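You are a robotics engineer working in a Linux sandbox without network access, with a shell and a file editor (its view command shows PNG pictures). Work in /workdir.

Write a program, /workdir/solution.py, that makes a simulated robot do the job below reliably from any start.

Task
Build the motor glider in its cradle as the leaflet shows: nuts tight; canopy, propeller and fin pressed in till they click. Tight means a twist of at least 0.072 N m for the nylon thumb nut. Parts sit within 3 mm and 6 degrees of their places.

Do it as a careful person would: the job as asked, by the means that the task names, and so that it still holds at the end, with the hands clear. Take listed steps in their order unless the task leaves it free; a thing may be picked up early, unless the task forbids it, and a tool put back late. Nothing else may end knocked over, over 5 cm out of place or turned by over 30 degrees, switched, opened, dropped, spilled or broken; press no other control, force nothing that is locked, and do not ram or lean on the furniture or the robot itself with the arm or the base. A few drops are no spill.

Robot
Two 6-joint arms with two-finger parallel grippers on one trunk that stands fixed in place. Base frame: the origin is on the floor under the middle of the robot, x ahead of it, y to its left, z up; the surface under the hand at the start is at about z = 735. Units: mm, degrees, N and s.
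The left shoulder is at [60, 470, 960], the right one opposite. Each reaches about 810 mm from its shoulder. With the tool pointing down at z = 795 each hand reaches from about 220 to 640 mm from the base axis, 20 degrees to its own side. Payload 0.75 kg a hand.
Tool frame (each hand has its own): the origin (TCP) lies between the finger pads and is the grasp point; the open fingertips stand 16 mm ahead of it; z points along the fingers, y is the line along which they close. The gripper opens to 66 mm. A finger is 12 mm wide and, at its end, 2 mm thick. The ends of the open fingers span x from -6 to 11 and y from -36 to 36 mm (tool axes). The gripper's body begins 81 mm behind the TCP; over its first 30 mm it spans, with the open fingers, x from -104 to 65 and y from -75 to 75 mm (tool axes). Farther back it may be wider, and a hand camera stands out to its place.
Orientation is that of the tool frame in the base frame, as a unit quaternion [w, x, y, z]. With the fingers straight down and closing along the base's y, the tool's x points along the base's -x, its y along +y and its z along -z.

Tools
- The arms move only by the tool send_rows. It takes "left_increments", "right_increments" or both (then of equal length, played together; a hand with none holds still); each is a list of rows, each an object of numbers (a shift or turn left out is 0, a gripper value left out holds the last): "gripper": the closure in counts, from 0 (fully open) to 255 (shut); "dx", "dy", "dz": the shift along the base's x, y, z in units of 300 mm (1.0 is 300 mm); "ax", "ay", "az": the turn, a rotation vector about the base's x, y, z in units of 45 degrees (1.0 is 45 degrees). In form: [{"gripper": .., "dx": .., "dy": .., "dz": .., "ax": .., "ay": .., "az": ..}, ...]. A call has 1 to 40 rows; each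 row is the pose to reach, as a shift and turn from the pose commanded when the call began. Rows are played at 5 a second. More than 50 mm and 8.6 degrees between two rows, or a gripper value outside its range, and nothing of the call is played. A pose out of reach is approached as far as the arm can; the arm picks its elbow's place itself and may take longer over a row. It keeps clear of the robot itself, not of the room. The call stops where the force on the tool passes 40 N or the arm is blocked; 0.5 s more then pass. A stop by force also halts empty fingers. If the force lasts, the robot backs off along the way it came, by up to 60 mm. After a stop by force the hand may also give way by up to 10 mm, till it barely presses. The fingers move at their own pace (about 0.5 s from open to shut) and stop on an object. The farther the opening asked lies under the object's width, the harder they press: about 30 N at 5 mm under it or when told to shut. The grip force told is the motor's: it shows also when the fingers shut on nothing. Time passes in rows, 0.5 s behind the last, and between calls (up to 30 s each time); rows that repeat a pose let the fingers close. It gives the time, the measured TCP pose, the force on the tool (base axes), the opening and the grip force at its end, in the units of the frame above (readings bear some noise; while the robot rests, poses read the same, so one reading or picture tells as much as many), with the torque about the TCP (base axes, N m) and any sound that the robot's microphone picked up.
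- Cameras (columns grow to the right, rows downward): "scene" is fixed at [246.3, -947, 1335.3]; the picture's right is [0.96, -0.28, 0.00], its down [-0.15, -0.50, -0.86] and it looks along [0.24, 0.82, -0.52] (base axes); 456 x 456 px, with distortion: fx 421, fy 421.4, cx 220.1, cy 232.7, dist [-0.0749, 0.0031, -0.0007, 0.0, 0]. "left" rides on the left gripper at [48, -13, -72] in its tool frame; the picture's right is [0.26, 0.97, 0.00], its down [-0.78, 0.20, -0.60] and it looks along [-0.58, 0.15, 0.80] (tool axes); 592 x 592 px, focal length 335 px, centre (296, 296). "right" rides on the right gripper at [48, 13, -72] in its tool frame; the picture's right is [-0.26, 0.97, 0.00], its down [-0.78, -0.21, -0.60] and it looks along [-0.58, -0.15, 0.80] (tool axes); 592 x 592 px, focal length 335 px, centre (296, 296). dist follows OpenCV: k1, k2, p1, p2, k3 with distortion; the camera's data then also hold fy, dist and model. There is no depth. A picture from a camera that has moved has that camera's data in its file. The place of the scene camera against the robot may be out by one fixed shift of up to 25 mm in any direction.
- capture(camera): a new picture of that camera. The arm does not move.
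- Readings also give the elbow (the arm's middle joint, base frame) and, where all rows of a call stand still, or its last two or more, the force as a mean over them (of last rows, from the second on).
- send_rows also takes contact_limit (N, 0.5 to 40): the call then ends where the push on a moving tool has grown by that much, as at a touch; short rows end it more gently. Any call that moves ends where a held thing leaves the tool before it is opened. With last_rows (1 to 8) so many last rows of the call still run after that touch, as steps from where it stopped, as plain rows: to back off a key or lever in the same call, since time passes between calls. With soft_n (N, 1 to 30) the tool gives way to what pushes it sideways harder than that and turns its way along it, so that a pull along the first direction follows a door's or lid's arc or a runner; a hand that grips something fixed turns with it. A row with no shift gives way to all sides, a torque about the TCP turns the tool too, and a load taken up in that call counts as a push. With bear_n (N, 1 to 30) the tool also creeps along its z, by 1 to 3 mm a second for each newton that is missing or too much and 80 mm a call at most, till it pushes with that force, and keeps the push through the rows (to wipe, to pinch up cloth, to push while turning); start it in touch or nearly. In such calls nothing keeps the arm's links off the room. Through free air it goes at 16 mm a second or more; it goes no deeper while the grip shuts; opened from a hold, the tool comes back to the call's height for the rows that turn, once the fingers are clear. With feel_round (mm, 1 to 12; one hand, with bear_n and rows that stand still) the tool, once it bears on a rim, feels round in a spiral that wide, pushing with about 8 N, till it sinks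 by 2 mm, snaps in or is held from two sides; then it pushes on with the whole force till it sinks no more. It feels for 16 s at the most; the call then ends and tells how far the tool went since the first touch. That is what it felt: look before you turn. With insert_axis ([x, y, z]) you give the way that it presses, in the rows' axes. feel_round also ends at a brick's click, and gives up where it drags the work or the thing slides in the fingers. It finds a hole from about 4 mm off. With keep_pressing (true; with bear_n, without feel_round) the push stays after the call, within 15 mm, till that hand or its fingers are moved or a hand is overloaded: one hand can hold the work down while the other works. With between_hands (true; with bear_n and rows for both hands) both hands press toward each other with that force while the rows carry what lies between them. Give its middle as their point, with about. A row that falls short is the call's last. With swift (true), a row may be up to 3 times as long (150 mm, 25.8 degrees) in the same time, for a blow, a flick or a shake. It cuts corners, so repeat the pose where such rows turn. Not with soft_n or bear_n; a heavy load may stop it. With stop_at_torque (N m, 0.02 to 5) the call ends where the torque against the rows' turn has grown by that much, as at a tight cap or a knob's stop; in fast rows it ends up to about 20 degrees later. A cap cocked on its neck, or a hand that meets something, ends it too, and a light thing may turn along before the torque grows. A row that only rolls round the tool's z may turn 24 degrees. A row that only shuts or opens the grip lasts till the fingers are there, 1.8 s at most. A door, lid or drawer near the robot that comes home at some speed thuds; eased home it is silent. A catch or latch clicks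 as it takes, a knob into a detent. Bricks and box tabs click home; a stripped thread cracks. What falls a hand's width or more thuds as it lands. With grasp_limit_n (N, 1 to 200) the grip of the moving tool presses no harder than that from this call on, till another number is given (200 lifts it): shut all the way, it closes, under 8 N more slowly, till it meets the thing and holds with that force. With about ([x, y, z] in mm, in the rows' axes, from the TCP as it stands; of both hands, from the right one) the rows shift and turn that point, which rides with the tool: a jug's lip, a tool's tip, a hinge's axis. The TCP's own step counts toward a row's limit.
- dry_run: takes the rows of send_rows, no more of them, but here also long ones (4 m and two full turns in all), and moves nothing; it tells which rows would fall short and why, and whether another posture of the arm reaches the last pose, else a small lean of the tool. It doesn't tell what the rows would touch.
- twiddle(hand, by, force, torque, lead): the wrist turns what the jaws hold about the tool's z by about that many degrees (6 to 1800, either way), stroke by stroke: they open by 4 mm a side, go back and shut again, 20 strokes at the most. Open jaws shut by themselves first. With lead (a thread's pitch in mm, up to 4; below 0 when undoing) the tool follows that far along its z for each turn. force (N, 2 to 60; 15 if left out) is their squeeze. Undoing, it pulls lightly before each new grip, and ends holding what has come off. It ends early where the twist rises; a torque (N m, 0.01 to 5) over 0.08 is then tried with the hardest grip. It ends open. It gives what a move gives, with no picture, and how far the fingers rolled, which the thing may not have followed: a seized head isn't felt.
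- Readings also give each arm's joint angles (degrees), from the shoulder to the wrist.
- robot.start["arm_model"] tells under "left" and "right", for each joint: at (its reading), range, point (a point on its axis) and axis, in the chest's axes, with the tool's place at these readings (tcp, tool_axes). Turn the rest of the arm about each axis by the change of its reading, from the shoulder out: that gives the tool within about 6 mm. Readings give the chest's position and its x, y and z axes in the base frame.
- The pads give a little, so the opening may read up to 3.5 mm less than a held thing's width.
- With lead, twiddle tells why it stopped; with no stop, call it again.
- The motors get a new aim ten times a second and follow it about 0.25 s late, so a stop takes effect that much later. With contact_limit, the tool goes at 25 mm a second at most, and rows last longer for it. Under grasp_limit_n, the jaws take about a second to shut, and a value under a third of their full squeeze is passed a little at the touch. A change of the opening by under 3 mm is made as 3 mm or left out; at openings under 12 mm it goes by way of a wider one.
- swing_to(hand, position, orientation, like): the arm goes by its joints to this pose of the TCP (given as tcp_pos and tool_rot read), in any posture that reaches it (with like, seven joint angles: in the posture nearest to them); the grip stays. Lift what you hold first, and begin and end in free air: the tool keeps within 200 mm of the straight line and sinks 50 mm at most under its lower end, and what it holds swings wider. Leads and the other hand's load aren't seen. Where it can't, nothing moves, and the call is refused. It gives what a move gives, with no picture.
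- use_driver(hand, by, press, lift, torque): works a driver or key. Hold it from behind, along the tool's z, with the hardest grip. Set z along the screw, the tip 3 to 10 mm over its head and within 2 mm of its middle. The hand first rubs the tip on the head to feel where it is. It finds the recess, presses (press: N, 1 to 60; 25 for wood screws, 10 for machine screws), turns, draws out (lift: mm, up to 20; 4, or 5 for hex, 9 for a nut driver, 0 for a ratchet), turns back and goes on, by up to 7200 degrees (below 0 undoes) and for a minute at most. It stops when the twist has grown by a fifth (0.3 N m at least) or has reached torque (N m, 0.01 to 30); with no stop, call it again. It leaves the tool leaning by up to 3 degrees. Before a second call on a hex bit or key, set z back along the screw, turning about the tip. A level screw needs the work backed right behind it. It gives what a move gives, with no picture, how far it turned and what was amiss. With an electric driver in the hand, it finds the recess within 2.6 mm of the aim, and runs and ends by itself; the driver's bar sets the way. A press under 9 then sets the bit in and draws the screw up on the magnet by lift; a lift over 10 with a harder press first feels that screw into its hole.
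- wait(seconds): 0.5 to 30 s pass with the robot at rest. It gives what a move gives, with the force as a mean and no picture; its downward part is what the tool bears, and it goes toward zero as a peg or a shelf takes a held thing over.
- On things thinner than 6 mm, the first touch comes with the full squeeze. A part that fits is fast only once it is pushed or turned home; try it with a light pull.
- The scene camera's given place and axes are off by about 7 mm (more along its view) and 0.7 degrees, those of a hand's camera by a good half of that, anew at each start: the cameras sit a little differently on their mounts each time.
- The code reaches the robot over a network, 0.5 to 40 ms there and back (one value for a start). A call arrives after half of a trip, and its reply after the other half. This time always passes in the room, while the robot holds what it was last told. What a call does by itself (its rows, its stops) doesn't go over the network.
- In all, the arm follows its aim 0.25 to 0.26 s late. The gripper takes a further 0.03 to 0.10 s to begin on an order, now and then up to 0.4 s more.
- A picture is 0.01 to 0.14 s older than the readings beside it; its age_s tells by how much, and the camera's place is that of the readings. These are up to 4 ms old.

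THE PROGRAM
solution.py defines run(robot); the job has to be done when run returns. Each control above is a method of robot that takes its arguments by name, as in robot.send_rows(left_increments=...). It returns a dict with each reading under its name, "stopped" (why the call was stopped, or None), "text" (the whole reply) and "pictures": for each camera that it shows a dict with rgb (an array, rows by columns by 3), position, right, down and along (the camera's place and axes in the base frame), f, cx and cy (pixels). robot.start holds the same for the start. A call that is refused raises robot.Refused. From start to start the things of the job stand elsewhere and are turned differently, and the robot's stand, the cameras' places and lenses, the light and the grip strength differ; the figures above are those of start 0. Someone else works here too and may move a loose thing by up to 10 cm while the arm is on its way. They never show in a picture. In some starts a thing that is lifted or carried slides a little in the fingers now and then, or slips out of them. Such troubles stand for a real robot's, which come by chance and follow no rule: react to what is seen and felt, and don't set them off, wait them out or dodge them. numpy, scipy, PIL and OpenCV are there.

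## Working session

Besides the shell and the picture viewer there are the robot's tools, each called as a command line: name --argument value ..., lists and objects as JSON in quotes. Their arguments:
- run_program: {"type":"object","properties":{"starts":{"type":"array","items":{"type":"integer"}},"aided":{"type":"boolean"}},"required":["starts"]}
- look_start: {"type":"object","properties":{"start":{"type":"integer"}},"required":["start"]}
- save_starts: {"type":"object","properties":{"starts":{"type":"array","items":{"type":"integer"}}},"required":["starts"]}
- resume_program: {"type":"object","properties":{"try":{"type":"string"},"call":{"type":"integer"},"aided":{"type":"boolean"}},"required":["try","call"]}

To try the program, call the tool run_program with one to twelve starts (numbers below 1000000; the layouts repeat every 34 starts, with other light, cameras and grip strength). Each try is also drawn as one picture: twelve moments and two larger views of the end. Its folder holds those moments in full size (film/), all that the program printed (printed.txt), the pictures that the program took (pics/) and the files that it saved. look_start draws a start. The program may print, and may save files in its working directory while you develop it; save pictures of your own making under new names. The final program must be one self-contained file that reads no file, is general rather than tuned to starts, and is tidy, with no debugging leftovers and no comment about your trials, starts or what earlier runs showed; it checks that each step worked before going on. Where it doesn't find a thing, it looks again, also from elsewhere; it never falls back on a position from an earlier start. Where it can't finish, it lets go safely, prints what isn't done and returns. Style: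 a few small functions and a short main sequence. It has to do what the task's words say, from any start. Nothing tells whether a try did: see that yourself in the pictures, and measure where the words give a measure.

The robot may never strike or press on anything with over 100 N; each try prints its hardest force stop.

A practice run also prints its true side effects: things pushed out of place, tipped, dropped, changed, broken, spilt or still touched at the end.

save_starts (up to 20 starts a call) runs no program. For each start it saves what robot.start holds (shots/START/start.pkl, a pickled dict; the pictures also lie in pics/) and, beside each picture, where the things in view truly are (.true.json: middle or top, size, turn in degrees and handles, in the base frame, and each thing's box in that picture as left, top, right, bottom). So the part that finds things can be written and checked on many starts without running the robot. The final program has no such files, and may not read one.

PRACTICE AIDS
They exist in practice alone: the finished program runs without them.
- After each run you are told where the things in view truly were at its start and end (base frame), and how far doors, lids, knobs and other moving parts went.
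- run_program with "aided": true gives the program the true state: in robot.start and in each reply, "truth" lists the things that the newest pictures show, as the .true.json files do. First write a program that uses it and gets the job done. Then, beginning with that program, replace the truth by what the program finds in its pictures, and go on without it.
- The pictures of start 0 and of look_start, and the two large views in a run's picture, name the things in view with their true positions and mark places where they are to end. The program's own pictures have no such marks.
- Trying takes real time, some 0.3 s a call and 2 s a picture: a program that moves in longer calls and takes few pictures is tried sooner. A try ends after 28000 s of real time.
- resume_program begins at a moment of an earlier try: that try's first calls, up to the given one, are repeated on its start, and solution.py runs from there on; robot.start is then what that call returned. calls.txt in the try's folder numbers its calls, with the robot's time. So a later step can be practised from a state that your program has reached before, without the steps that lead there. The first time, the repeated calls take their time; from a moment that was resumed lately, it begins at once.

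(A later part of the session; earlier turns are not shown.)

```bash
cd /workdir; cat src/g_find.py
```

```text
from f_plan import *  #DEV


# ---------------------------------------------------------------- finding and measuring

CELLS = corners(np.arange(-225, 351, 25), np.arange(-550, 551, 25), [3])
OPEN_HAND = fingers(66)
SQUARES = 49.5 * np.array([0 * X, X, -X, Y, -Y])


def screens(bench, arm, but=None):
    """What may hide a part from an arm's camera."""
    held = [] if arm.load in (None, but) else [(arm.load.shape, arm.tool @ arm.hold)]
    return bench.things(but) + [arm.hand] + held


def looking_at(arm, target, distance, azimuth, elevation):
    """The tool's pose with its camera that far from a target, looking down on it."""
    turn = rot(azimuth * Z) @ rot((elevation + 127) * Y)
    return pose(target - distance * rot(azimuth * Z) @ rot(elevation * Y) @ X - turn @ arm.mount[:3, 3], turn)


def find_bearings(bench, arm, count):
    """Looks at the board from several sides until the arm knows where it stands, and on which of the grid's squares."""
    side, landmarks, votes = np.array([1, 1 if arm.side == 'left' else -1, 1]), bench.landmarks(), []
    for target, azimuth, elevation, gap in 2 * [((-20, 120, 0), -45, 60, 66), ((0, 300, 0), 15, 70, 30), ((20, 330, 0), -10, 50, 66),
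                                                ((-60, 40, 0), -60, 70, 66), ((-80, 250, 0), -25, 75, 66)]:
        bench.travel(arm, looking_at(arm, side * target, 300, side[1] * azimuth, elevation), gap if arm.mount_quality else 66)
        picture = arm.capture()
        arm.find_fingers(picture)
        view = arm.look(picture, landmarks)
        if arm.located:
            votes.append([view.fit(landmarks, pose(shift), spread(1, 1, 0.1, 0.1, 0.1, 0.1), [arm.hand], (4, 2))[2] for shift in SQUARES])
            note('squares', votes[-1])  #DEV
        if len(votes) >= count:
            best, second = np.argsort(np.sum(votes, 0))[:-3:-1]
            if best == 0 and np.sum(votes, 0)[best] > np.sum(votes, 0)[second] + 30:
                return
            if best != 0:
                arm.board_moved(SQUARES[best], 0.1)
                votes = []
    raise Trouble('the board is not found')


def wake(bench):
    """Calibrates both arms on the board, and notes where it stands."""
    for arm in bench.arms:
        picture = bench.robot.start['pictures'][arm.side]
        arm.find_fingers(picture)
        arm.look(picture, bench.landmarks())
    for arm in bench.arms:
        find_bearings(bench, arm, 3)
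    bench.board_home = bench.board_place()


def in_sight(bench, view, tool, points):
    """Which points a hand's camera would see past the fingers, the stands and the glider."""
    pixels, away = view.project(points), norm(points - view.camera[:3, 3], axis=1)
    seen = view.inside(pixels, 35) & (away < 420)
    for shape, frame in bench.things()[:2] + [(OPEN_HAND, tool)]:
        seen[seen] = view.depths(pixels[seen], shape, frame).min(0) > away[seen] - 12
    return seen


def outlooks(bench):
    """Poses from which a hand can look round, each with the cells that its camera has in plain sight."""
    result = []
    for arm, waist, far, lean, roll in itertools.product(bench.arms, range(-60, 61, 15), range(300, 651, 70), (-30, -10, 10), (-60, 0, 60)):
        tool = arm.ends(arm.errors)[0] @ pose(turn=waist * Z) @ pose((far, 0, -20), (180 - lean) * Y) @ pose(turn=roll * Z)
        if -170 < tool[0, 3] < 230 and abs(tool[1, 3]) < 470 and strain(arm.joints_at(tool)) < 2:
            result.append((arm, tool, in_sight(bench, View.planned(tool @ arm.mount), tool, CELLS)))
    return result


def overhang(points):
    """How far points lie beyond the board's edge."""
    return (np.abs(points[..., :2]) - BOARD_HALF).max(-1)


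def propped(part, frame):
    """A part that lies level across the board's edge, tipped over it until it meets the table."""
    middle, points = apply(frame, part.shape.middle), apply(frame, part.shape.points)
    axis = np.argmax(np.abs(middle[:2]) - BOARD_HALF)
    out = np.sign(middle[axis]) * np.eye(3)[axis]
    beyond = (points[points[:, 2] < 3] @ out).max() - BOARD_HALF[axis]
    return moved(frame, np.r_[0, 0, 0, np.degrees(np.arcsin(BOARD_THICKNESS / max(beyond, 19))) * np.cross(Z, out)], BOARD_HALF[axis] * out)


def ways_to_lie(bench, part, view, pixel):
    """Groups of frames in which a part could rest behind a pixel: on the board, the table, their edge or something else."""
    away = min(view.depths(pixel[None], *thing).min() for thing in bench.things(part)[1:])
    tops = [(view.camera[:3, 3] + away * view.rays(pixel[None])[0])[2]] if away < np.inf else []
    for level, rest in itertools.product([0, -BOARD_THICKNESS / 2, -BOARD_THICKNESS] + tops, part.rests):
        middle = view.on_level(pixel, level + apply(rest, part.shape.middle)[2])[0]
        frames = [pose((*middle[:2], level), turn * Z) @ rest for turn in range(0, 360, 15)]
        inmost = [overhang(apply(frame, part.shape.points)).min() for frame in frames]
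        if level == -BOARD_THICKNESS:
            yield [frame for frame, reach in zip(frames, inmost) if reach > -6]
        elif level == -BOARD_THICKNESS / 2:
            frames = [propped(part, pose(-level * Z) @ frame) for frame, reach in zip(frames, inmost) if reach < 0 and overhang(middle) > -4]
            yield [frame for frame in frames if apply(frame, part.shape.points)[:, 2].min() < 1 - BOARD_THICKNESS]
        elif overhang(middle) < 5:
            yield frames


def play(part, frame):
    """How far a resting part may be from where it is thought to be."""
    flat = min(angle(frame[2, :3], rest[2, :3]) for rest in part.rests) < 2 and apply(frame, part.shape.points)[:, 2].min() < 1.5
    return spread(4, 4, 0.2, 0.3, 0.3, 8) if flat and frame is not part.home else spread(4, 4, 1, 3, 3, 8)


def likelihood(part, frame):
    """A bonus for standing upright, or for having toppled away from the board."""
    middle = apply(frame, part.shape.middle)
    outward = unit(np.sign(middle[:2]) * np.maximum(np.abs(middle[:2]) - BOARD_HALF + 30, 0))
    return 0.04 * frame[2, 2] + 0.03 * frame[:2, 2] @ outward + 0.1 * (frame[2, 2] > 0.999 and overhang(middle) < -20)


def sightings(bench, arm, view, part):
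    """The patches of a view that have a part's colour and about its size, each with where it lies."""
    logs, body, others = np.log(view.rgb + 8) - arm.mat_colour, part.shape.solids[0], screens(bench, arm, part)
    hidden, sides, pulled = view.cover(others), np.ptp(body.points, axis=0), bench.board_home[0] - bench.board_distance()
    built_in = [(other.shape, bench.fuselage @ other.seat) for other in bench.parts if other.done]
    blocked = view.cover([thing for thing in others + built_in if thing[0].solids[0].tint not in (None, PALE)]) if part.vivid else hidden
    for hull in view.patches(logs @ np.array(body.tint, 'f4'), blocked, 17 if part.name == 'servo' else 3):
        patch = Patch(hull, hidden)
        spot, colour = view.on_level(patch.centre, 8)[0], np.median(logs[tuple((np.argwhere(patch.mask) + patch.corner[::-1]).T)], 0)
        colour[::2] -= colour[1]
        area = patch.mask.sum() * (apply(inv(view.camera), spot)[2] / view.focal) ** 2 / sides.prod()
        on_table = overhang(spot) < 12 or (-185 < spot[0] - pulled < 310 and abs(spot[1]) < 600)
        if on_table and 0.25 / sides.max() < area < 3 * norm(1 / sides) and np.all((colour > part.hue[0]) & (colour < part.hue[1])):
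            yield patch, spot


def recognise(bench, arm, view, part, patch, earlier=()):
    """How well a patch is explained by a part, in this view and earlier ones; the best frame for it; and whether that is certain."""
    body, others, found = part.shape.solids[0], screens(bench, arm, part), [(0, None, False)]

    def aligned(frame):
        for _ in range(2):
            overlap, _, off = patch.match(view.project(apply(frame, body.points)))
            frame = pose(np.subtract(*view.on_level(patch.centre - [off, 0 * off], apply(frame, body.middle)[2]))) @ frame
        return overlap + likelihood(part, frame), frame

    tries = [entry for frames in ways_to_lie(bench, part, view, patch.centre)
             for entry in sorted(map(aligned, frames), key=lambda entry: -entry[0])[:4 // len(part.twins) or 1]]
    for _, guess in [entry for entry in sorted(tries, key=lambda entry: -entry[0])[:20] if entry[0] > 0.6]:
        middle = apply(guess, part.shape.middle)
        frame, _, agree, expected = view.fit(part.shape, guess, play(part, guess), others, (6, 3, 2), middle)
        overlap, shown, _ = patch.match(view.project(apply(frame, body.points)))
        if overlap > 0.6 and agree > max(9, 0.4 * expected) and room(bench.obstacles(part), apply(frame, part.cloud)) > -4:
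            checks = [other.fit(part.shape, frame, spread(0.4, 0.4, 0.1, 0.1, 0.1, 0.5), bench.things(part) + [other.hand], (3, 2), middle)[2:]
                      for other in earlier if other.inside(other.project(middle), 0) and angle(middle - other.camera[:3, 3], middle - view.camera[:3, 3]) > 10]
            agreed, checked = np.sum([(0, 0)] + checks, 0)
            share, near = (agree + agreed) / (expected + checked + 5), norm(middle - view.camera[:3, 3]) < 150 + 2 * body.radius
            sure = shown > 0.75 and overlap > 0.65 and (agree > 0.7 * expected and near or share > 0.65 and agreed > 15)
            note('try', part.name, middle, frame[2, :3], overlap, shown, agree, expected, agreed, checked)  #DEV
            found.append((0.5 * overlap + share + likelihood(part, frame), frame, sure))
    return max(found, key=lambda entry: entry[0])


def spot_parts(bench, arm, view, earlier):
    """Looks in a view for the parts whose places are not known, the bigger ones first; gives the hints that want a closer look."""
    hints, passed = [], set()
    for part in sorted(bench.parts, key=lambda part: -np.prod(part.shape.high - part.shape.low)):
        if part.frame is not None or part.name in passed or (part.home is not None and measure(bench, arm, view, part, part.home)):
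            continue
        found = [(*recognise(bench, arm, view, part, patch, earlier), spot) for patch, spot in sightings(bench, arm, view, part)]
        hints += [(score, part, spot) for score, _, _, spot in found]
        _, part.frame, _, _ = max((entry for entry in found if entry[2]), key=lambda entry: entry[0], default=4 * [None])
        [note('spotted' if frame is not None and frame is part.frame else 'hint', part.name, score, apply(frame, part.shape.middle), frame[2, :3]) for score, frame, _, _ in found if score]  #DEV
        if part.frame is None:
            passed.add(part.name)
    return hints


def vantage(bench, part, spot, earlier):
    """An arm and a pose for a close look at a spot, from another side than the earlier views."""
    radius, choices = part.shape.solids[0].radius, []
    around = np.r_[ring(min(radius, 50) + 6, *spot, 8), 4 * [spot]]
    for arm, azimuth, elevation, more in itertools.product(bench.arms, range(-120, 121, 30), (45, 58, 72, 86, 100), (0, 50, 110)):
        tool = looking_at(arm, spot, 135 + 2 * min(radius, 80) + more, azimuth, elevation)
        fresh = min([25] + [angle(spot - view.camera[:3, 3], spot - apply(tool, arm.mount[:3, 3])) for view in earlier])
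        choices.append((strain(arm.joints_at(tool)) + more / 25 + abs(elevation - 58) / 20 - fresh / 8, arm, tool))
    rated = []
    for cost, arm, tool in sorted(choices, key=lambda choice: choice[0])[:40]:
        if cost < np.inf and room(bench.obstacles(), apply(tool, hand_cloud(66)[0])) > 20 and apply(tool, PINCH)[2] > 50:
            view = View.planned(tool @ arm.mount)
            rated.append((cost + 0.7 * np.sum(~in_sight(bench, view, tool, around)), arm, tool))
    return min(rated, key=lambda choice: choice[0])[1:] if rated else None


def search(bench, wanted):
    """Looks round until these parts are found, first near where they were last, and takes a close look at whatever may be one."""
    hope = np.where(overhang(CELLS) < 40, 1.0, 0.2)
    for part in wanted:
        if part.lost_at is not None:
            hope += 20 * (norm((CELLS - part.lost_at)[:, :2], axis=1) < 120)
    choices, views, hints, tried, surveys = outlooks(bench), [], [], [], 0
    while any(part.frame is None for part in wanted):
        if len(views) == 36:
            raise Trouble(f"not found: {', '.join(part.name for part in wanted if part.frame is None)}")
        missing, lying = [part.name for part in wanted if part.frame is None], bench.things()[2:]
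        rated = [(score - 0.6 * sum(name == part.name and norm(spot - old) < 30 for name, old in tried), part, spot)
                 for score, part, spot in hints if part.name in missing and (not lying or room(lying, spot[None]) > 3)]
        score, part, spot = max(rated, key=lambda hint: hint[0], default=(-1, None, None))
        if score > max(1.55 - 0.3 * surveys, 0.72):
            tried.append((part.name, spot))
            place = vantage(bench, part, spot, views)
        else:
            hinted = sum(norm(CELLS - spot, axis=1) < 30 for _, _, spot in rated) > 0
            arm, tool, seen = choices.pop(np.argmax([hope * (1 + 5 * hinted) @ seen for _, _, seen in choices]))
            place, hope, surveys = (arm, tool), hope * np.where(seen, 0.1, 1), surveys + 1
        if place:
            bench.travel(*place, 66)
            views.append(place[0].look())
            hints += spot_parts(bench, place[0], views[-1], views[:-1])


def measure(bench, arm, view, part, guess):
    """Refines where a resting part is from a guess; tells whether it is there."""
    middle, others = apply(guess, part.shape.middle), screens(bench, arm, part)
    fits = [view.fit(part.shape, guess, play(part, guess), others, (12, 6, 3, 2), middle)]
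    if quality(fits[0]) < 0.75:
        turns = [turn * (guess[:3, 1] if part.home is not None else Z) for turn in range(-16, 17, 4)]
        start = view.seek(part.shape, [moved(guess, np.r_[0, 0, 0, turn], middle) for turn in turns], corners(*2 * [np.arange(-12, 13, 1.5)], [0]))
        fits.append(view.fit(part.shape, start, play(part, guess), others, (6, 3, 2), middle))
    frame, _, agree, expected = max(fits, key=quality)
    note('measure', part.name, [fit[2:] for fit in fits], between(guess, frame, middle))  #DEV
    if agree > max(15, 0.6 * expected):
        part.frame = frame
        return True
    return False


def squashed(arm):
    """The shape of the held part; foam is narrower in the grip."""
    if not arm.load.foam:
        return arm.load.shape
    return arm.load.shape.at(np.diag([*(1 + (min((arm.gap + 1) / arm.width, 1) - 1) * arm.hold[1, :3].round() ** 2), 1]))


def measure_load(bench, arm, view, doubt, turns=((0, 0, 0),)):
    """Refines how a part sits in the fingers, in which it may have made one of some turns; searches farther where it has slipped."""
    tool, part, shape = arm.tool, arm.load, squashed(arm)
    pinch, others = apply(tool, PINCH), screens(bench, arm, part)
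    guesses = [tool @ moved(arm.hold, np.r_[0, 0, 0, turn], PINCH) for turn in turns]
    fits = [max((view.fit(shape, guess, turned(doubt, tool), others, (10, 5, 3, 2), pinch) for guess in guesses), key=quality)]
    arm.hold = inv(tool) @ (guesses[0] if len(turns) == 1 else fits[0][0])
    if quality(fits[0]) < 0.75:
        frames = [tool @ moved(arm.hold, np.r_[0, 0, 0, turn * Y], PINCH) for turn in range(-24, 25, 4)]
        start = view.seek(shape, frames, corners(np.arange(-9, 10, 1.5), [0], np.arange(-6, 10, 1.5)) @ tool[:3, :3].T)
        fits.append(view.fit(shape, start, turned(spread(2, 1, 2, 2, 4, 2), tool), others, (8, 5, 3, 2), pinch))
    frame, _, agree, expected = fits[-1] if quality(fits[-1]) > max(0.6, quality(fits[0]) + 0.15) else fits[0]
    note('load', part.name, [fit[2:] for fit in fits], between(arm.hold, inv(tool) @ frame, PINCH))  #DEV
    if agree > max(12, 0.45 * expected):
        arm.hold = inv(tool) @ frame


def measure_glider(bench, arm, view, point, slid, sunk):
    """Refines where the glider lies; it has a little play in its cradle and gives under a push."""
    others = [thing for thing in screens(bench, arm) if thing[0] is not bench.glider]
    guess = moved(FUSELAGE_HOME, bench.fuselage[1, 3] * Y)
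    doubt = spread(0.7, slid, sunk, sunk / 4, 0.7, 0.2)
    fits = [view.fit(bench.glider, guess, doubt, others, (10, 5, 3, 2), point)]
    if quality(fits[0]) < 0.65:
        frames = [moved(FUSELAGE_HOME, (0, 0, 0, 0, 0, turn)) for turn in (0, -1.5, 1.5)]
        start = view.seek(bench.glider, frames, corners(np.arange(-3, 3.1), np.arange(-4, 20), np.arange(-2, 2.1)))
        fits.append(view.fit(bench.glider, start, doubt + spread(1, 1, 1, 0.3, 1, 0.5), others, (6, 3, 2), point))
    frame, _, agree, expected = fits[-1] if quality(fits[-1]) > quality(fits[0]) + 0.15 else fits[0]
    note('glider', [fit[2:] for fit in fits], between(FUSELAGE_HOME, frame, point))  #DEV
    if agree > max(20, 0.5 * expected):
        bench.fuselage = frame


def measure_seated(bench, arm, part):
    """Measures a part that has been let go at its seat; tells whether it is seen there."""
    view, middle = arm.look(), apply(part.frame, part.shape.middle)
    measure_glider(bench, arm, view, middle, 1.5, 0.3)
    seat, others = bench.fuselage @ part.seat, screens(bench, arm, part)
    guesses = [part.frame] + [pose(height * part.way) @ seat for height in (0, part.depth / 2, part.depth)]
    snug = view.fit(part.shape, seat, spread(0.5, 0.5, 0.4, 1, 1, 1), others, (10, 5, 3, 2), middle)
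    loose = max((view.fit(part.shape, guess, spread(2, 2, 2, 5, 5, 5), others, (12, 6, 3, 2), middle) for guess in guesses), key=quality)
    frame, _, agree, expected = loose if quality(loose) > quality(snug) + 0.08 else snug
    note('seated', part.name, snug[2:], loose[2:], between(seat, frame, middle))  #DEV
    if agree > max(12, 0.55 * expected):
        part.frame = frame
        return True
    return False


def inspect(bench, part, arm=None):
    """Finds out how a part lies at its seat, from where the arm is or else from other sides."""
    spot, views = apply(part.frame, part.shape.middle), []
    if arm and measure_seated(bench, arm, part):
        return
    for attempt in range(2):
        if place := vantage(bench, part, spot, views):
            bench.travel(*place, 66)
            if measure_seated(bench, place[0], part):
                return
            views.append(View.planned(place[1] @ place[0].mount))
    part.lose(spot)
    raise Trouble(f'the {part.name} is not seen in its seat')


def misfit(bench, part):
    """How far a part is out of its seat, beside it and turned from it."""
    if part.frame is None:
        return np.full(3, np.inf)
    seat = bench.fuselage @ part.seat
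    miss = min((between(seat, part.frame @ twin, apply(seat, part.shape.middle)) for twin in part.twins), key=lambda miss: norm(miss[3:]))
    out = miss[:3] @ part.way
    return np.array([out, norm(miss[:3] - out * part.way), norm(miss[3:5] if len(part.twins) > 2 else miss[3:])])
```

```bash
cd /workdir; cat src/h_job.py src/i_main.py
```

```text
from g_find import *  #DEV


# ---------------------------------------------------------------- taking and putting down

def rehearse(arm, goal, straight, way=Z):
    """Practises an approach short of its end, until the hand arrives on the mark."""
    for attempt in range(4):
        arm.close_in(goal, straight, way)
        miss = arm.miss(goal, apply(goal, PINCH))
        note('rehearsed', miss)  #DEV
        if norm(miss[:3]) < 2.5:
            break


def arrive(arm, goal, straight, way=Z):
    """Comes to a pose, again if the hand ends off the mark."""
    for attempt in range(6):
        arm.close_in(goal, straight, way)
        miss = arm.miss(goal, apply(goal, PINCH))
        note('arrived', miss, arm.force)  #DEV
        if norm(miss[:3]) < 1.6 + 0.4 * attempt:
            return
    raise Trouble('the hand does not get there')


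def pick(bench, arm, part, grip, hold):
    """Takes a part off the table with the tool at a pose in the part's frame; it ends in the grip of that number."""
    width = part.widths[grip]
    pinch, points = apply(part.frame @ hold, PINCH), apply(part.frame, part.cloud)
    rise = points[norm((points - pinch)[:, :2], axis=1) < 45, 2].max() - pinch[2] + 6
    bench.travel(arm, pose((rise + 10) * Z) @ part.frame @ hold @ pose(-25 * Z), bench.opening(part, part.frame, hold, width))
    for rehearsed in (False, True):
        if not measure(bench, arm, arm.look(), part, part.frame):
            part.lose(pinch)
            raise Trouble(f'the {part.name} is not where it was')
        if norm(apply(part.frame @ hold, PINCH) - pinch) > 6 and not bench.opening(part, part.frame, hold, width):
            raise Trouble(f'the {part.name} needs another grip')
        if not rehearsed:
            rehearse(arm, pose((rise + 2) * Z) @ part.frame @ hold, rise)
    arrive(arm, part.frame @ hold, rise)
    arm.grip(0, part.squeeze)
    arm.step([np.zeros(6)] * 2)
    arm.load, arm.hold, arm.width = part, inv(arm.tool) @ part.frame, width
    part.source = part.frame if pinch[2] < 45 else part.source
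    note('gripped', arm.gap, arm.squeeze, width, between(hold, inv(arm.hold))[:3], arm.force)  #DEV
    if not arm.holds():
        raise Trouble(f'the {part.name} was missed')
    arm.hold[1, 3] -= apply(arm.hold @ hold, PINCH)[1]
    skew = rotvec(inv(part.grips[grip]) @ hold)
    measure_load(bench, arm, arm.look(), spread(2, 1, 1, 2, 1, 3), np.linspace(skew, 0 * skew, 1 + round(norm(skew) / 6)))
    arm.glide(pose((part.depth + 15) * Z) @ arm.tool)


def release(bench, arm):
    """Opens the fingers and draws them clear."""
    part = arm.load
    part.frame, arm.load = arm.tool @ arm.hold, None
    arm.grip(bench.opening(part, part.frame, inv(arm.hold), arm.width) or arm.width + 7)
    arm.glide(pose(35 * Z) @ arm.tool)


def look_at_load(bench, arm, doubt):
    view = arm.look()
    if not arm.holds():
        raise Trouble(f'the {arm.load.name} has slipped out')
    measure_load(bench, arm, view, doubt)
    return view


def put_down(bench, arm, frame):
    """Sets the held part down on the board."""
    bench.travel(arm, pose(40 * Z) @ frame @ inv(arm.hold))
    look_at_load(bench, arm, spread(0.7, 0.3, 0.7, 0.3, 1, 0.3))
    goal = frame @ inv(arm.hold)
    rehearse(arm, pose(12 * Z) @ goal, 12)
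    arm.close_in(pose(-Z) @ goal, 12)
    arm.push(goal, -Z, frame[:3, 3], 2)
    arm.relax()
    part = arm.load
    release(bench, arm)
    part.frame = moved(frame, (part.frame - frame)[:3, 3] * (1, 1, 0))


# ---------------------------------------------------------------- seating

def seat_at(bench, part, height):
    return bench.fuselage @ pose(part.way * height) @ part.seat


def holding(bench, arm, height):
    """The tool's pose with the held part that far out of its seat."""
    return seat_at(bench, arm.load, height) @ inv(arm.hold)


def offset(bench, arm):
    """How far the held part is out of its seat, and how far beside it."""
    shift = between(seat_at(bench, arm.load, 0), arm.tool @ arm.hold)[:3]
    return shift @ arm.load.way, shift - shift @ arm.load.way * arm.load.way


def check_load(bench, arm, slid, sunk):
    """Measures the held part and the glider from where the hand is."""
    view = look_at_load(bench, arm, spread(0.7, 0.3, 0.7, 0.5, 2, 0.3))
    measure_glider(bench, arm, view, seat_at(bench, arm.load, arm.load.depth)[:3, 3], slid, sunk)
    note('offset', *offset(bench, arm), rotvec(arm.tool @ arm.hold @ inv(seat_at(bench, arm.load, 0))))  #DEV


def peephole(bench, arm):
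    """A pose near the seat in which the held part hides little of it."""
    part, mouth, choices = arm.load, seat_at(bench, arm.load, arm.load.depth)[:3, 3], []
    for shift in ((0, 0, 25), (-30, 0, 25), (30, 0, 25), (0, -45, 30), (0, 45, 30), (0, 70, 25), (-65, 0, 25), (65, 0, 25)):
        tool = pose(shift) @ holding(bench, arm, part.depth + 5)
        view = View.planned(tool @ arm.mount)
        points, tangents, _ = view.samples(bench.glider, bench.fuselage, [(part.shape, tool @ arm.hold), (fingers(arm.gap), tool)])
        weights = 1 / (1 + (norm(apply(bench.fuselage, points) - mouth, axis=1) / 60) ** 2)
        free = room(bench.obstacles(), apply(tool @ arm.hold, part.cloud)) > 10
        choices.append((min(*(weights @ tangents[:, :2] ** 2), 12) - norm(shift) / 15 + 100 * free - min(strain(arm.joints_at(tool)), 50), tool))
    return max(choices, key=lambda choice: choice[0])[1]


def hover(bench, arm):
    """Measures the seat, and brings the held part in front of it."""
    part = arm.load
    bench.travel(arm, peephole(bench, arm))
    check_load(bench, arm, 3, 0.3)
    tool = holding(bench, arm, 0)
    if room(bench.obstacles(), apply(tool, hand_cloud(arm.gap)[0])) < -2 or strain(arm.joints_at(tool), 6) == np.inf:
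        raise Trouble(f'the {part.name} sits badly in the fingers')
    rehearse(arm, holding(bench, arm, part.depth + 7), 12, part.way)
    check_load(bench, arm, 0.3, 0.3)


def enter(bench, arm):
    """Offers the held part to its seat a few times; tells whether it went in instead of meeting the rim."""
    part, allowance = arm.load, np.zeros(3)
    height = part.depth - 7
    for attempt in range(6):
        arm.close_in(pose(allowance) @ holding(bench, arm, height), 12 - allowance @ part.way, part.way)
        out, aside = offset(bench, arm)
        note('peck', out - height, aside, arm.force)  #DEV
        allowance = 0.4 * aside + (out - height) * part.way
        if out < height + 3 or attempt == 2:
            check_load(bench, arm, 1, 2)
            if offset(bench, arm)[0] < height + 3.5:
                return True
    return False


def poise(bench, arm):
    """Brings the held part exactly over its seat, to drop in when it is let go; tells whether it is there."""
    part, allowance = arm.load, np.zeros(3)
    for attempt in range(14):
        arm.close_in(pose(allowance) @ holding(bench, arm, part.depth + 0.5), 8)
        out, aside = offset(bench, arm)
        note('poise', out, aside, arm.force)  #DEV
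        allowance = 0.4 * aside
        if norm(aside) < 0.5 + attempt / 25 and out < part.depth + 2:
            return True
    return False


def press(bench, arm):
    """Pushes the held part home, lightly or harder and harder until it clicks; tells whether it got there."""
    part, allowance = arm.load, np.zeros(3)
    pressed_later = part.name == 'canopy' or not part.clicks
    for force in np.arange(3, 11 if pressed_later else 27, 2.5) if part.clicks else [2]:
        arm.push(pose(allowance) @ holding(bench, arm, 0), -force * part.way, seat_at(bench, part, 0)[:3, 3], 2)
        out, aside = offset(bench, arm)
        allowance -= 0.7 * aside
        note('push', force, out, aside, arm.force)  #DEV
        if part.clicked or norm(aside) > 5:
            break
    arm.relax()
    return part.clicked or (pressed_later and out < 2.5)


def fingertip(point, lean, azimuth=0):
    """The pose of the shut fingers at a point, leaning away from the robot."""
    turn = rot(azimuth * Z) @ rot((180 - lean) * Y)
    return pose(point - turn @ PINCH, turn)


def touch(bench, arm, tool):
    """Brings the shut fingers down to a pose."""
    bench.travel(arm, pose(40 * Z) @ tool, 0)
    arm.look()
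    rehearse(arm, pose(15 * Z) @ tool, 10)
    arm.close_in(tool, 15)


def handiest(bench, point):
    """The arm that comes down on a point most upright, and its pose there."""
    choices = []
    for arm, lean, skew in itertools.product(bench.arms, range(0, 36, 2), (0, -25, 25)):
        tool = fingertip(point, lean, arm.joints_at(fingertip(point, 0))[0] + skew)
        choices.append((lean + abs(skew) / 5 + 2 * strain(arm.joints_at(pose(20 * Z) @ tool)), arm, tool))
    return min(choices, key=lambda choice: choice[0])[1:]


def tamp(bench, part):
    """Presses on top of a part that lies in its seat, until it clicks if it is one that does; gives the arm."""
    crown = apply(seat_at(bench, part, 0), part.crown)
    arm, tool = handiest(bench, crown)
    touch(bench, arm, pose(Z) @ tool)
    for force in np.arange(5, 27, 3) if part.clicks else [4]:
        arm.push(tool, -force * Z, crown, 2)
        part.clicked |= arm.clicked
        note('tamp', force, arm.miss(tool, crown)[:3], arm.force)  #DEV
        if arm.clicked or norm(arm.miss(tool, crown)[:2]) > 6:
            break
    withdraw(arm)
    arm.grip(66)
    return arm


def withdraw(arm):
    arm.relax()
    arm.glide(pose(40 * Z) @ arm.tool)


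# ---------------------------------------------------------------- the board

HANDY, NEAREST, LONGEST_PULL = 430, 385, 150
MIDDLE_POST = [((-13, 0, 38), 20, 40)]
END_HOLDERS = [((-10, 379, 3), 20, 10), ((-13, 145, 38), 20, 40)], [((-25, -285, 3), 32, 10), ((96, -385, 3), 30, 20)]


def take_hold(bench, arm, handles):
    """Grips the first free one of some fixtures of the board, each a point with a width and a lean; tells whether it has."""
    for point, width, lean in handles:
        tool, (cloud, slack) = fingertip(np.array(point), lean), hand_cloud(width + 20)
        way = -tool[:3, 2]
        if room(bench.obstacles()[1:], apply(tool, cloud), slack) > 1:
            bench.travel(arm, pose(50 * way + 15 * Z) @ tool, width + 20)
            arm.look()
            rehearse(arm, pose(25 * way) @ tool, 12, way)
            arrive(arm, tool, 25, way)
            arm.grip(0)
            note('handle', arm.side, arm.gap, arm.miss(tool, point))  #DEV
            if abs(arm.gap - width) < 4:
                return True
            arm.glide(pose(45 * way) @ arm.tool, width + 20)
    return False


def haul(bench, arms, stroke, force):
    """Slides the board with the hands that hold it, each giving that force along x, and finds it again."""
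    starts, rows = [arm.tool for arm in arms], {}
    shares = (1 - np.cos(np.pi * np.clip(np.arange(-4, 36) / 28, 0, 1))) / 2
    efforts = np.interp(np.arange(40), (-1, 4, 32, 37), (0, force, force, 0))
    for arm, start in zip(arms, starts):
        path = [pose(share * stroke) @ start for share in shares]
        aims = [arm.pushing(tool, effort * X, apply(tool, PINCH)) for tool, effort in zip(path, efforts)]
        rows[arm.side + '_increments'] = as_rows([between(tool_for(arm.joints), tool_for(aim)) for aim in aims])
    reply = bench.robot.send_rows(**rows)
    for arm in arms:
        arm.read(reply)
    shift = np.mean([(arm.tool - start)[:3, 3] for arm, start in zip(arms, starts)], 0) * (1, 1, 0)
    note('stroke', [between(start, arm.tool) for arm, start in zip(arms, starts)], arms[0].force)  #DEV
    for arm in bench.arms:
        arm.board_moved(shift)
    for arm in arms:
        arm.grip(arm.gap + 20)
        arm.glide(pose(-45 * arm.tool[:3, 2] + 10 * Z) @ arm.tool)
    for part in bench.parts:
        if part.frame is not None and apply(part.frame, part.cloud)[:, 2].min() < -3:
            part.lose(part.frame[:3, 3] - shift)
    for arm in bench.arms:
        find_bearings(bench, arm, 1)
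    note('board', [arm.board[:3, 3] for arm in bench.arms], [heading(arm.board) for arm in bench.arms])  #DEV


def draw_board(bench, distance):
    """Draws the board nearer by the cradle's middle post."""
    arm = max(bench.arms, key=lambda arm: arm.joints_at(fingertip(MIDDLE_POST[0][0], 40))[2])
    for attempt in range(3):
        if bench.board_distance() > distance + 16 + 18 * (distance == HANDY) and take_hold(bench, arm, MIDDLE_POST):
            haul(bench, [arm], (distance - bench.board_distance()) * (X - 0.1 * np.sign(arm.shoulder[1]) * Y), -11)


def return_board(bench):
    """Pushes the board back to where it stood, by the holders near its ends."""
    for attempt in range(3):
        stroke = (bench.board_home - bench.board_place()) * (1, 1, 0)
        if norm(stroke) < 20:
            return
        for arm in bench.arms:
            bench.park(arm)
        arms = [arm for arm, handles in zip(bench.arms, END_HOLDERS) if take_hold(bench, arm, handles)]
        if arms:
            haul(bench, arms, stroke, 12 * unit(stroke)[0] / len(arms))
    raise Trouble('the board is not back in its place')


def hold_board(bench, arm):
    """Presses the board down with the shut fingers, so that it stays put under a push from the side."""
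    cloud, slack = hand_cloud(0)
    tools = [fingertip(point, lean) for point in corners(np.arange(-30, 91, 15), np.arange(-390, -239, 15), [0]) for lean in (0, 10, 20)]
    for tool in sorted(tools, key=lambda tool: strain(arm.joints_at(tool)) + 5 * tool[2, 2]):
        if room(bench.things(), apply(tool, cloud), slack) > 15:
            touch(bench, arm, tool)
            arm.push(tool, -25 * Z, apply(tool, PINCH))
            return


# ---------------------------------------------------------------- the nuts

def roll(arm, middle, turns, gaps, **options):
    """Rolls the wrist to angles from its middle position, with a gap between the fingers for each; gives the reason of a stop."""
    axis, turns = tool_for(arm.joints)[:3, 2], np.array(turns) + middle - arm.joints[5]
    lead = np.linspace(0, turns[0], int(abs(turns[0]) / 23) + 2)[1:-1]
    return arm.rows([np.r_[0, 0, 0, turn * axis] for turn in np.r_[lead, turns]], [gaps[0]] * len(lead) + list(gaps), **options)


def straddle(bench, nut, height):
    """Brings the open fingertips of the handier arm down round a nut on its stud, to a height over the wing; gives that arm."""
    arm, tool = handiest(bench, seat_at(bench, nut, height)[:3, 3])
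    tool = inv(bench.fuselage) @ tool @ pose(1.2 * X)
    bench.travel(arm, pose(30 * Z) @ bench.fuselage @ tool, 24)
    inspect(bench, nut, arm)
    if misfit(bench, nut)[1] > 2.5:
        raise Trouble('the nut is not on its stud')
    rehearse(arm, pose(14 * Z) @ bench.fuselage @ tool, 12)
    arrive(arm, bench.fuselage @ tool, 14)
    return arm


def unstraddle(arm, middle):
    roll(arm, middle, [arm.joints[5] - middle, 0], [24, 24])
    arm.glide(pose(35 * Z) @ arm.tool)


def resists(arm, middle):
    """Twists the nut firmly, and tells whether it holds out against that."""
    roll(arm, middle, [arm.joints[5] - middle, np.clip(-20, arm.joints[5] - middle - 23, 99), -20, -20, -20], [22, 22, 22, 10.5, 10.5])
    stopped = roll(arm, middle, np.arange(-15, 21, 5), 8 * [10.5], stop_at_torque=0.09)
    note('twist', stopped, arm.joints[5] - middle, -arm.moment @ tool_for(arm.joints)[:3, 2], arm.gap, arm.squeeze)  #DEV
    return 'torque' in stopped and 12.5 < arm.gap < 19


def run_down(bench, nut):
    """Spins a nut down its stud with light strokes of the wrist; tells whether it has come to a stop."""
    arm, stalled = straddle(bench, nut, 9), False
    middle, batches = arm.joints[5], misfit(bench, nut)[0] / 0.5
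    for batch in range(int(batches) + 6):
        if batch > batches - 1 and (stalled := resists(arm, middle)):
            break
        roll(arm, middle, [arm.joints[5] - middle], [22]) if abs(arm.joints[5] - middle - 34) > 20 else None
        stopped = roll(arm, middle, 5 * [34, 11, -12, -34, -34, -12, 11, 34], 5 * (4 * [22] + 4 * [13]))
        note('strokes', arm.gap, arm.squeeze, apply(arm.tool, PINCH), arm.force)  #DEV
        if not 13.5 < arm.gap < 23 or (stopped and 'left the tool' not in stopped):
            break
    unstraddle(arm, middle)
    return stalled


def tighten(bench, nut):
    """Runs a nut down until it stops, and makes sure with a fresh grip that it is tight and lies on the wing."""
    nut.seat[2, 3] = WING_TOP
    for attempt in range(6):
        if run_down(bench, nut):
            arm = straddle(bench, nut, 4)
            middle = arm.joints[5]
            tight = resists(arm, middle)
            unstraddle(arm, middle)
            inspect(bench, nut, arm)
            if tight and misfit(bench, nut)[0] < 1.5:
                return
    raise Trouble('the nut does not get tight')
from h_job import *  #DEV


# ---------------------------------------------------------------- the job

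def carry(bench, part, aside=False):
    """Picks a part up. Gives the arm if its grip suits the seat; else puts the part where it can be taken better."""
    if part.frame is None:
        search(bench, [part])
    while not (plan := bench.plan(part, aside)):
        nearer = max(bench.board_distance() - 45, NEAREST, bench.board_home[0] - LONGEST_PULL)
        if nearer > bench.board_distance() - 16:
            raise Trouble(f'the {part.name} cannot be reached')
        draw_board(bench, nearer)
    arm, grip, part.frame, take, goal, last = plan
    note('PLAN', part.name, arm.side, grip, last, angle((part.frame @ take)[:3, 2], -Z), angle((goal @ part.grips[grip])[:3, 2], -Z), goal[:3, 3])  #DEV
    pick(bench, arm, part, grip, take)
    if last and not aside:
        part.seat = pose(part.seat[:3, 3], (inv(bench.fuselage) @ goal)[:3, :3])
        return arm
    put_down(bench, arm, goal)
    return None


def seat(bench, arm):
    """Puts the held part in its seat and lets go; tells whether it is there."""
    part, other = arm.load, bench.arms[arm is bench.arms[0]]
    if part.way @ Z == 0:
        hold_board(bench, other)
    for attempt in range(3):
        hover(bench, arm)
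        note('CP', 'over%d' % bench.parts.index(part))  #DEV
        if poise(bench, arm) if part.drops else enter(bench, arm) and press(bench, arm):
            break
        arm.glide(pose((part.depth + 10) * part.way) @ arm.tool)
    else:
        raise Trouble(f'the {part.name} does not go in')
    release(bench, arm)
    if other.aim is not None:
        withdraw(other)
    return is_seated(bench, arm, arm.look(), part)


def install(bench, part):
    for attempt in range(5):
        arm = carry(bench, part)
        if arm:
            break
    if not arm or not seat(bench, arm):
        raise Trouble(f'the {part.name} is not in its seat')
    if part.name == 'nut':
        note('CP', 'on%d' % bench.parts.index(part))  #DEV
        tighten(bench, part)
    bench.set_done(part, True)
    note('CP', 'done%d' % bench.parts.index(part))  #DEV
```

```bash
cd /workdir; cat dev/harness.py dev/x9.py dev/x12.py; cat dev/lg; ls dev; cat solution.py
```

```text
import sys,os,pickle,time,re
sys.path[:0]=['/workdir/src','/workdir/dev']
import numpy as np
np.set_printoptions(precision=2,suppress=True,linewidth=200)
import a_geom,d_arm,f_plan
from a_geom import *
S=dict(n=0,t=0,truth={},views=0,bench=None,tag='')
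def fmt(a): return '%.2f'%a if isinstance(a,(float,np.floating)) else re.sub(r'\s+',' ',str(a))
def say(*a):
    if a[0]=='CP': return checkpoint(a[1])
    with open('log.txt','a') as f: f.write('%d %.0fs v%d '%(S['n'],S['t'],S['views']-1)+' '.join(map(fmt,a))+'\n')
a_geom.HOOKS[:]=[say]
class Logged:
    def __init__(s,r): s.r=r;s.start=r.start;s.Refused=r.Refused;s.keep(r.start)
    def keep(s,r):
        for t in r.get('truth') or []:
            old=[u for u in S['truth'].get(t['name'],[]) if norm(np.subtract(u['centre'],t['centre']))>15]
            S['truth'][t['name']]=([t]+old)[:2 if 'nut' in t['name'] or 'servo' in t['name'] else 1]
    def __getattr__(s,name):
        def call(**k):
            r=getattr(s.r,name)(**k);S['n']+=1;S['t']=r.get('time',S['t']);s.keep(r)
            extra={a:b for a,b in r.items() if not a.startswith(('left','right','chest','time','text','stopped','pictures','truth','stops so','taken'))}
            if r.get('stopped') or extra: say('!!',r.get('stopped') or '',extra)
            if name!='capture':
                with open('calls.pkl','ab') as f: pickle.dump((S['n'],name,k,{a:b for a,b in r.items() if a not in('pictures','truth')}),f)
            return r
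        return call
if not hasattr(d_arm.Arm,'look0'):
    d_arm.Arm.look0=d_arm.Arm.look
if not hasattr(d_arm.Arm,'calibrate0'): d_arm.Arm.calibrate0=d_arm.Arm.calibrate
def calibrate(self,camera,doubt):
    new=between(self.camera_at(self.errors),camera);self.calibrate0(camera,doubt);say('look',self.side[0],'new',new,'res',between(self.camera_at(self.errors),camera))
d_arm.Arm.calibrate=calibrate
def look(self,picture=None,landmarks=None):
    picture=picture or self.capture();v=self.look0(picture,landmarks);B=S['bench']
    if not self.located: say('look',self.side[0],'no grid')
    dump(B,'v%03d.pkl'%S['views'],dict(pic=picture,camera=v.camera,side=self.side,truth=dict(S['truth'])));S['views']+=1
    return v
d_arm.Arm.look=look
def state(B):
    return dict(fuselage=B.fuselage,parts=[{k:v for k,v in p.__dict__.items() if k in('frame','done','sure','seat','lost_at')} for p in B.parts],
      arms=[{k:(B.parts.index(v) if k=='load' and v is not None else v) for k,v in a.__dict__.items() if k!='robot'} for a in B.arms],extra={k:v for k,v in B.__dict__.items() if k not in('arms','parts','fuselage','robot','glider')})
def dump(B,name,more={}):
    pickle.dump(dict(state=state(B),n=S['n'],**more),open(name,'wb'))
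def restore(st,robot=None):
    B=f_plan.Bench.__new__(f_plan.Bench);B.parts=f_plan.kit();B.fuselage=st['fuselage'];B.arms=[];B.__dict__.update(st.get('extra',{}))
    for p,d in zip(B.parts,st['parts']): p.__dict__.update({k:v for k,v in d.items() if k!='seat' or 'seat2' in st.get('extra',{})})
    for d in st['arms']:
        a=d_arm.Arm.__new__(d_arm.Arm);a.aim=None;a.mount_quality=1;a.__dict__.update(d);a.robot=robot
        if a.load is not None: a.load=B.parts[a.load]
        if len(a.errors)==18:
            a.errors=np.r_[a.errors,np.zeros(6)];P=np.zeros((24,24));P[:18,:18]=a.error_doubt*4;P[18:,18:]=d_arm.SCATTER;a.error_doubt=P;a.looked_from=a.joints;a.ready=a.located=True
        B.arms.append(a)
    B.robot=robot;B.glider=f_plan.assembled([p for p in B.parts if p.done])
    return B
def checkpoint(name): say('CHECKPOINT',name,S['n']);dump(S['bench'],'cp_%s.pkl'%name)
def begin(robot,resume=None,n=None):
    R=Logged(robot)
    if resume:
        d=pickle.load(open(resume,'rb'));B=restore(d['state'],R);S['n']=n or d['n']
        for a in B.arms:
            if a.side+'_tcp_pos' in robot.start: a.read(robot.start)
    else: B=f_plan.Bench(R)
    B.seat2=1;S['bench']=B;return R,B
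def board():
    t=S['truth']['blue project board'][0];return pose((*t['centre'][:2],747),(0,0,(t['yaw']+180)%180-90))
def from_truth(B,only=None):
    b=inv(board())
    for name in('battery','receiver','servo','canopy','nut'):
        P=[p for p in B.parts if p.name==name and not p.done and (only is None or p is only)];T=[t for n,l in S['truth'].items() if name in n for t in l if t['centre'][2]<790]
        for p,t in zip(P,T): p.frame=b@pose((*t['centre'][:2],t['foot_top_z'][0]),(0,0,t['yaw']+90))
def truth(name):
    b=inv(board());return [(apply(b,t['centre']),t['yaw']+90+heading(b),t['tilt'],np.array(t['foot_top_z'])-747) for n,l in S['truth'].items() if name in n for t in l]
def start_no(): return int(os.getcwd().split('start')[-1])
from harness import *
import i_main
from i_main import *
def search(B,parts):
    B.robot.capture(camera='scene');from_truth(B)
i_main.search=search
def wake(B):
    for arm in B.arms:
        p=B.robot.start['pictures'][arm.side];arm.find_fingers(p);arm.look(p,B.landmarks())
    for arm in B.arms: find_bearings(B,arm,3)
def tell(B):
    B.robot.capture(camera='scene');say('TRUTH',[(n.split()[-1][:4],np.round(t[0]).astype(int).tolist(),int(t[1]),t[2]) for n in('fuselage','batt','rece','servo','canopy','prop','tailpl','fin','wing','nut') for t in truth(n)])
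def survey(B,n):
    hope=np.where(np.all(np.abs(CELLS[:, :2]) < BOARD_HALF + 40, 1), 1.0, 0.2);C=outlooks(B);S['truth'].clear();B.robot.capture(camera='scene')
    for i in range(n):
        arm,tool,seen=C.pop(np.argmax([hope@s for _,_,s in C]));hope*=np.where(seen,.1,1);B.travel(arm,tool,66);arm.look();say('survey',i)
    from_truth(B)
def run(robot):
    k=start_no();R,B=begin(robot)
    try:
        wake(B);B.board_home=B.board_distance();checkpoint('seen')
        slide_board(B,HANDY,-1);checkpoint('pulled');survey(B,8);say(S['truth']['blue project board'][0]);checkpoint('found')
        for i in PLAN[k]:
            if i==8:
                for nut in B.parts[9:]:
                    for _ in range(3):
                        if B.parts.index(nut) in PLAN[k] and not B.stays_in_reach(nut): carry(B,nut,True)
            install(B,B.parts[i]);tell(B)
        if 8 not in PLAN[k]: slide_board(B,B.board_home,1);tell(B);say(S['truth']['blue project board'][0])
    except Trouble as t: say('TROUBLE',t);print('TROUBLE',t)
PLAN={9:(8,9),15:(8,10),16:(8,9),18:(6,7),22:(6,7),25:(6,7),30:(6,7),20:(4,5),28:(4,5),5:(4,5),19:(0,1,2),29:(2,3,1)}
from harness import *
import i_main,h_job
from i_main import *
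from x9 import wake,tell
import x10
from x10 import tr
def search(B,parts):
    S['truth'].clear();B.robot.capture(camera='scene');from_truth(B)
i_main.search=search
db=h_job.draw_board
def draw(B,d):
    db(B,d);search(B,0)
i_main.draw_board=draw
def rollof(B,tag):
    B.robot.capture(camera='scene');t=[t for t in truth('glider prop')][0];h=(t[3][1]-t[3][0])/2
    say('ROLL',tag,round(np.degrees(np.arcsin(min(h/55.5,1)))-13.5,1),t[0].round(1),t[3])
def proptest(B,variants):
    p=B.parts[5];arm=B.arms[0]
    for y,z,lean,gap,force in variants:
        p.frame=p.home;hold=[g[0] for g in pinches((0,y,z),X,26,[lean])];hold=min(hold,key=lambda h:strain(arm.joints_at(p.frame@h))+1e-3*np.random.rand()) if 0 else hold[1]
        say('VARIANT',y,z,lean,gap,force,(p.frame@hold)[:3,2],strain(arm.joints_at(p.frame@hold)),room([(p.shape,inv(hold))],hand_cloud(gap)[0]))
        B.travel(arm,pose(30*Z)@p.frame@hold@pose(-25*Z),gap);measure(B,arm,arm.look(),p);rehearse(arm,pose(22*Z)@p.frame@hold,20);rollof(B,'before')
        arrive(arm,p.frame@hold,20);rollof(B,'arrived');arm.grip(0,force);arm.step([np.zeros(6)]*2);rollof(B,'gripped %.1f %.1f'%(arm.gap,arm.squeeze));arm.look()
        if force<200: arm.grip(0);arm.step([np.zeros(6)]*2);rollof(B,'hard %.1f'%arm.gap)
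        arm.grip(gap);arm.glide(pose(35*Z)@arm.tool);rollof(B,'left')
V={102:[(16,-1,-5,48,200),(16,-1,-5,48,5),(19,-1,-15,48,200),(16,-1,-20,34,200)],108:[(19,-1,-15,48,5),(16,-4,-15,48,200),(16,0,-15,48,200),(16,-1,-5,48,200)],
   122:[(16,-1,-25,48,200),(16,-1,15,48,200),(16,-1,-5,48,200),(20,-1,-5,48,200)]}
WI={37:7,42:5,59:10,43:7,44:4}
PLAN={37:(8,9),42:(8,10),59:(8,9),43:(8,10),44:(8,9),45:(5,6),68:(4,),46:(5,6)}
def run(robot):
    k=start_no();R,B=begin(robot)
    if k in WI: B.parts[8].squeeze=WI[k]
    try:
        wake(B);B.board_home=B.board_place();checkpoint('seen')
        if k in V: search(B,0);return proptest(B,V[k])
        draw(B,HANDY);checkpoint('pulled');say(S['truth']['blue project board'][0]);tell(B)
        if k==68:
            h_job.press0=h_job.press
            def press(bench,arm):
                arm.load.clicks=False;r=h_job.press0(bench,arm);arm.load.clicks=True;return True
            i_main.press=press
        for i in PLAN[k]:
            if i==8:
                for nut in B.parts[9:]:
                    for _ in range(3):
                        if B.parts.index(nut) in PLAN[k] and not B.stays_in_reach(nut): carry(B,nut,True)
            try: install(B,B.parts[i])
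            except Trouble as t:
                say('TROUBLE',t)
                if i!=5: raise
                B.set_done(B.parts[i],True)
            tell(B)
        if k==68: say(tamp(B,B.parts[4])[1]);tell(B)
        if 8 not in PLAN[k]: return_board(B);tell(B);say(S['truth']['blue project board'][0])
    except Trouble as t: say('TROUBLE',t);print('TROUBLE',t)
#!/bin/bash
# usage: lg RUNPREFIX_start [from-line] ; prints the log without look lines
d=$(ls -d /workdir/runs/$1* | head -1); grep -v ' look . new' $d/log.txt | grep -v -E ' (spare|mount|fingers) ' | cut -d' ' -f1,3- | sed 's/array//g; s/np.float64//g' | tail -n ${2:-200} | cut -c1-${W:-150}
C006.pkl
G006.pkl
arm0.py
ba.py
base0.py
c1.py
cal_f.py
cal_fus.py
cal_parts.py
cl.py
cls.py
col.py
dv.py
em.py
em2.py
fr.py
fr2.py
ft.py
grid0.py
harness.py
jumps.py
kin.py
ld.py
lg
m7.py
meas.py
miss.py
mkviews.py
mont.py
mv.py
rec.py
rp.py
sag.py
sim.py
startviews.pkl
sv.py
t1.py
t2.py
t3.py
t4.py
t5.py
t6.py
t7.py
t8.py
t9.py
t_grid.py
why.py
x1.py
x10.py
x11.py
x12.py
x13.py
x2.py
x3.py
x4.py
x5.py
x6.py
x7.py
x8.py
x9.py
zoom.py
import sys;sys.path[:0]=['/workdir/src','/workdir/dev'];sys.dont_write_bytecode=True
from x13 import run
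```

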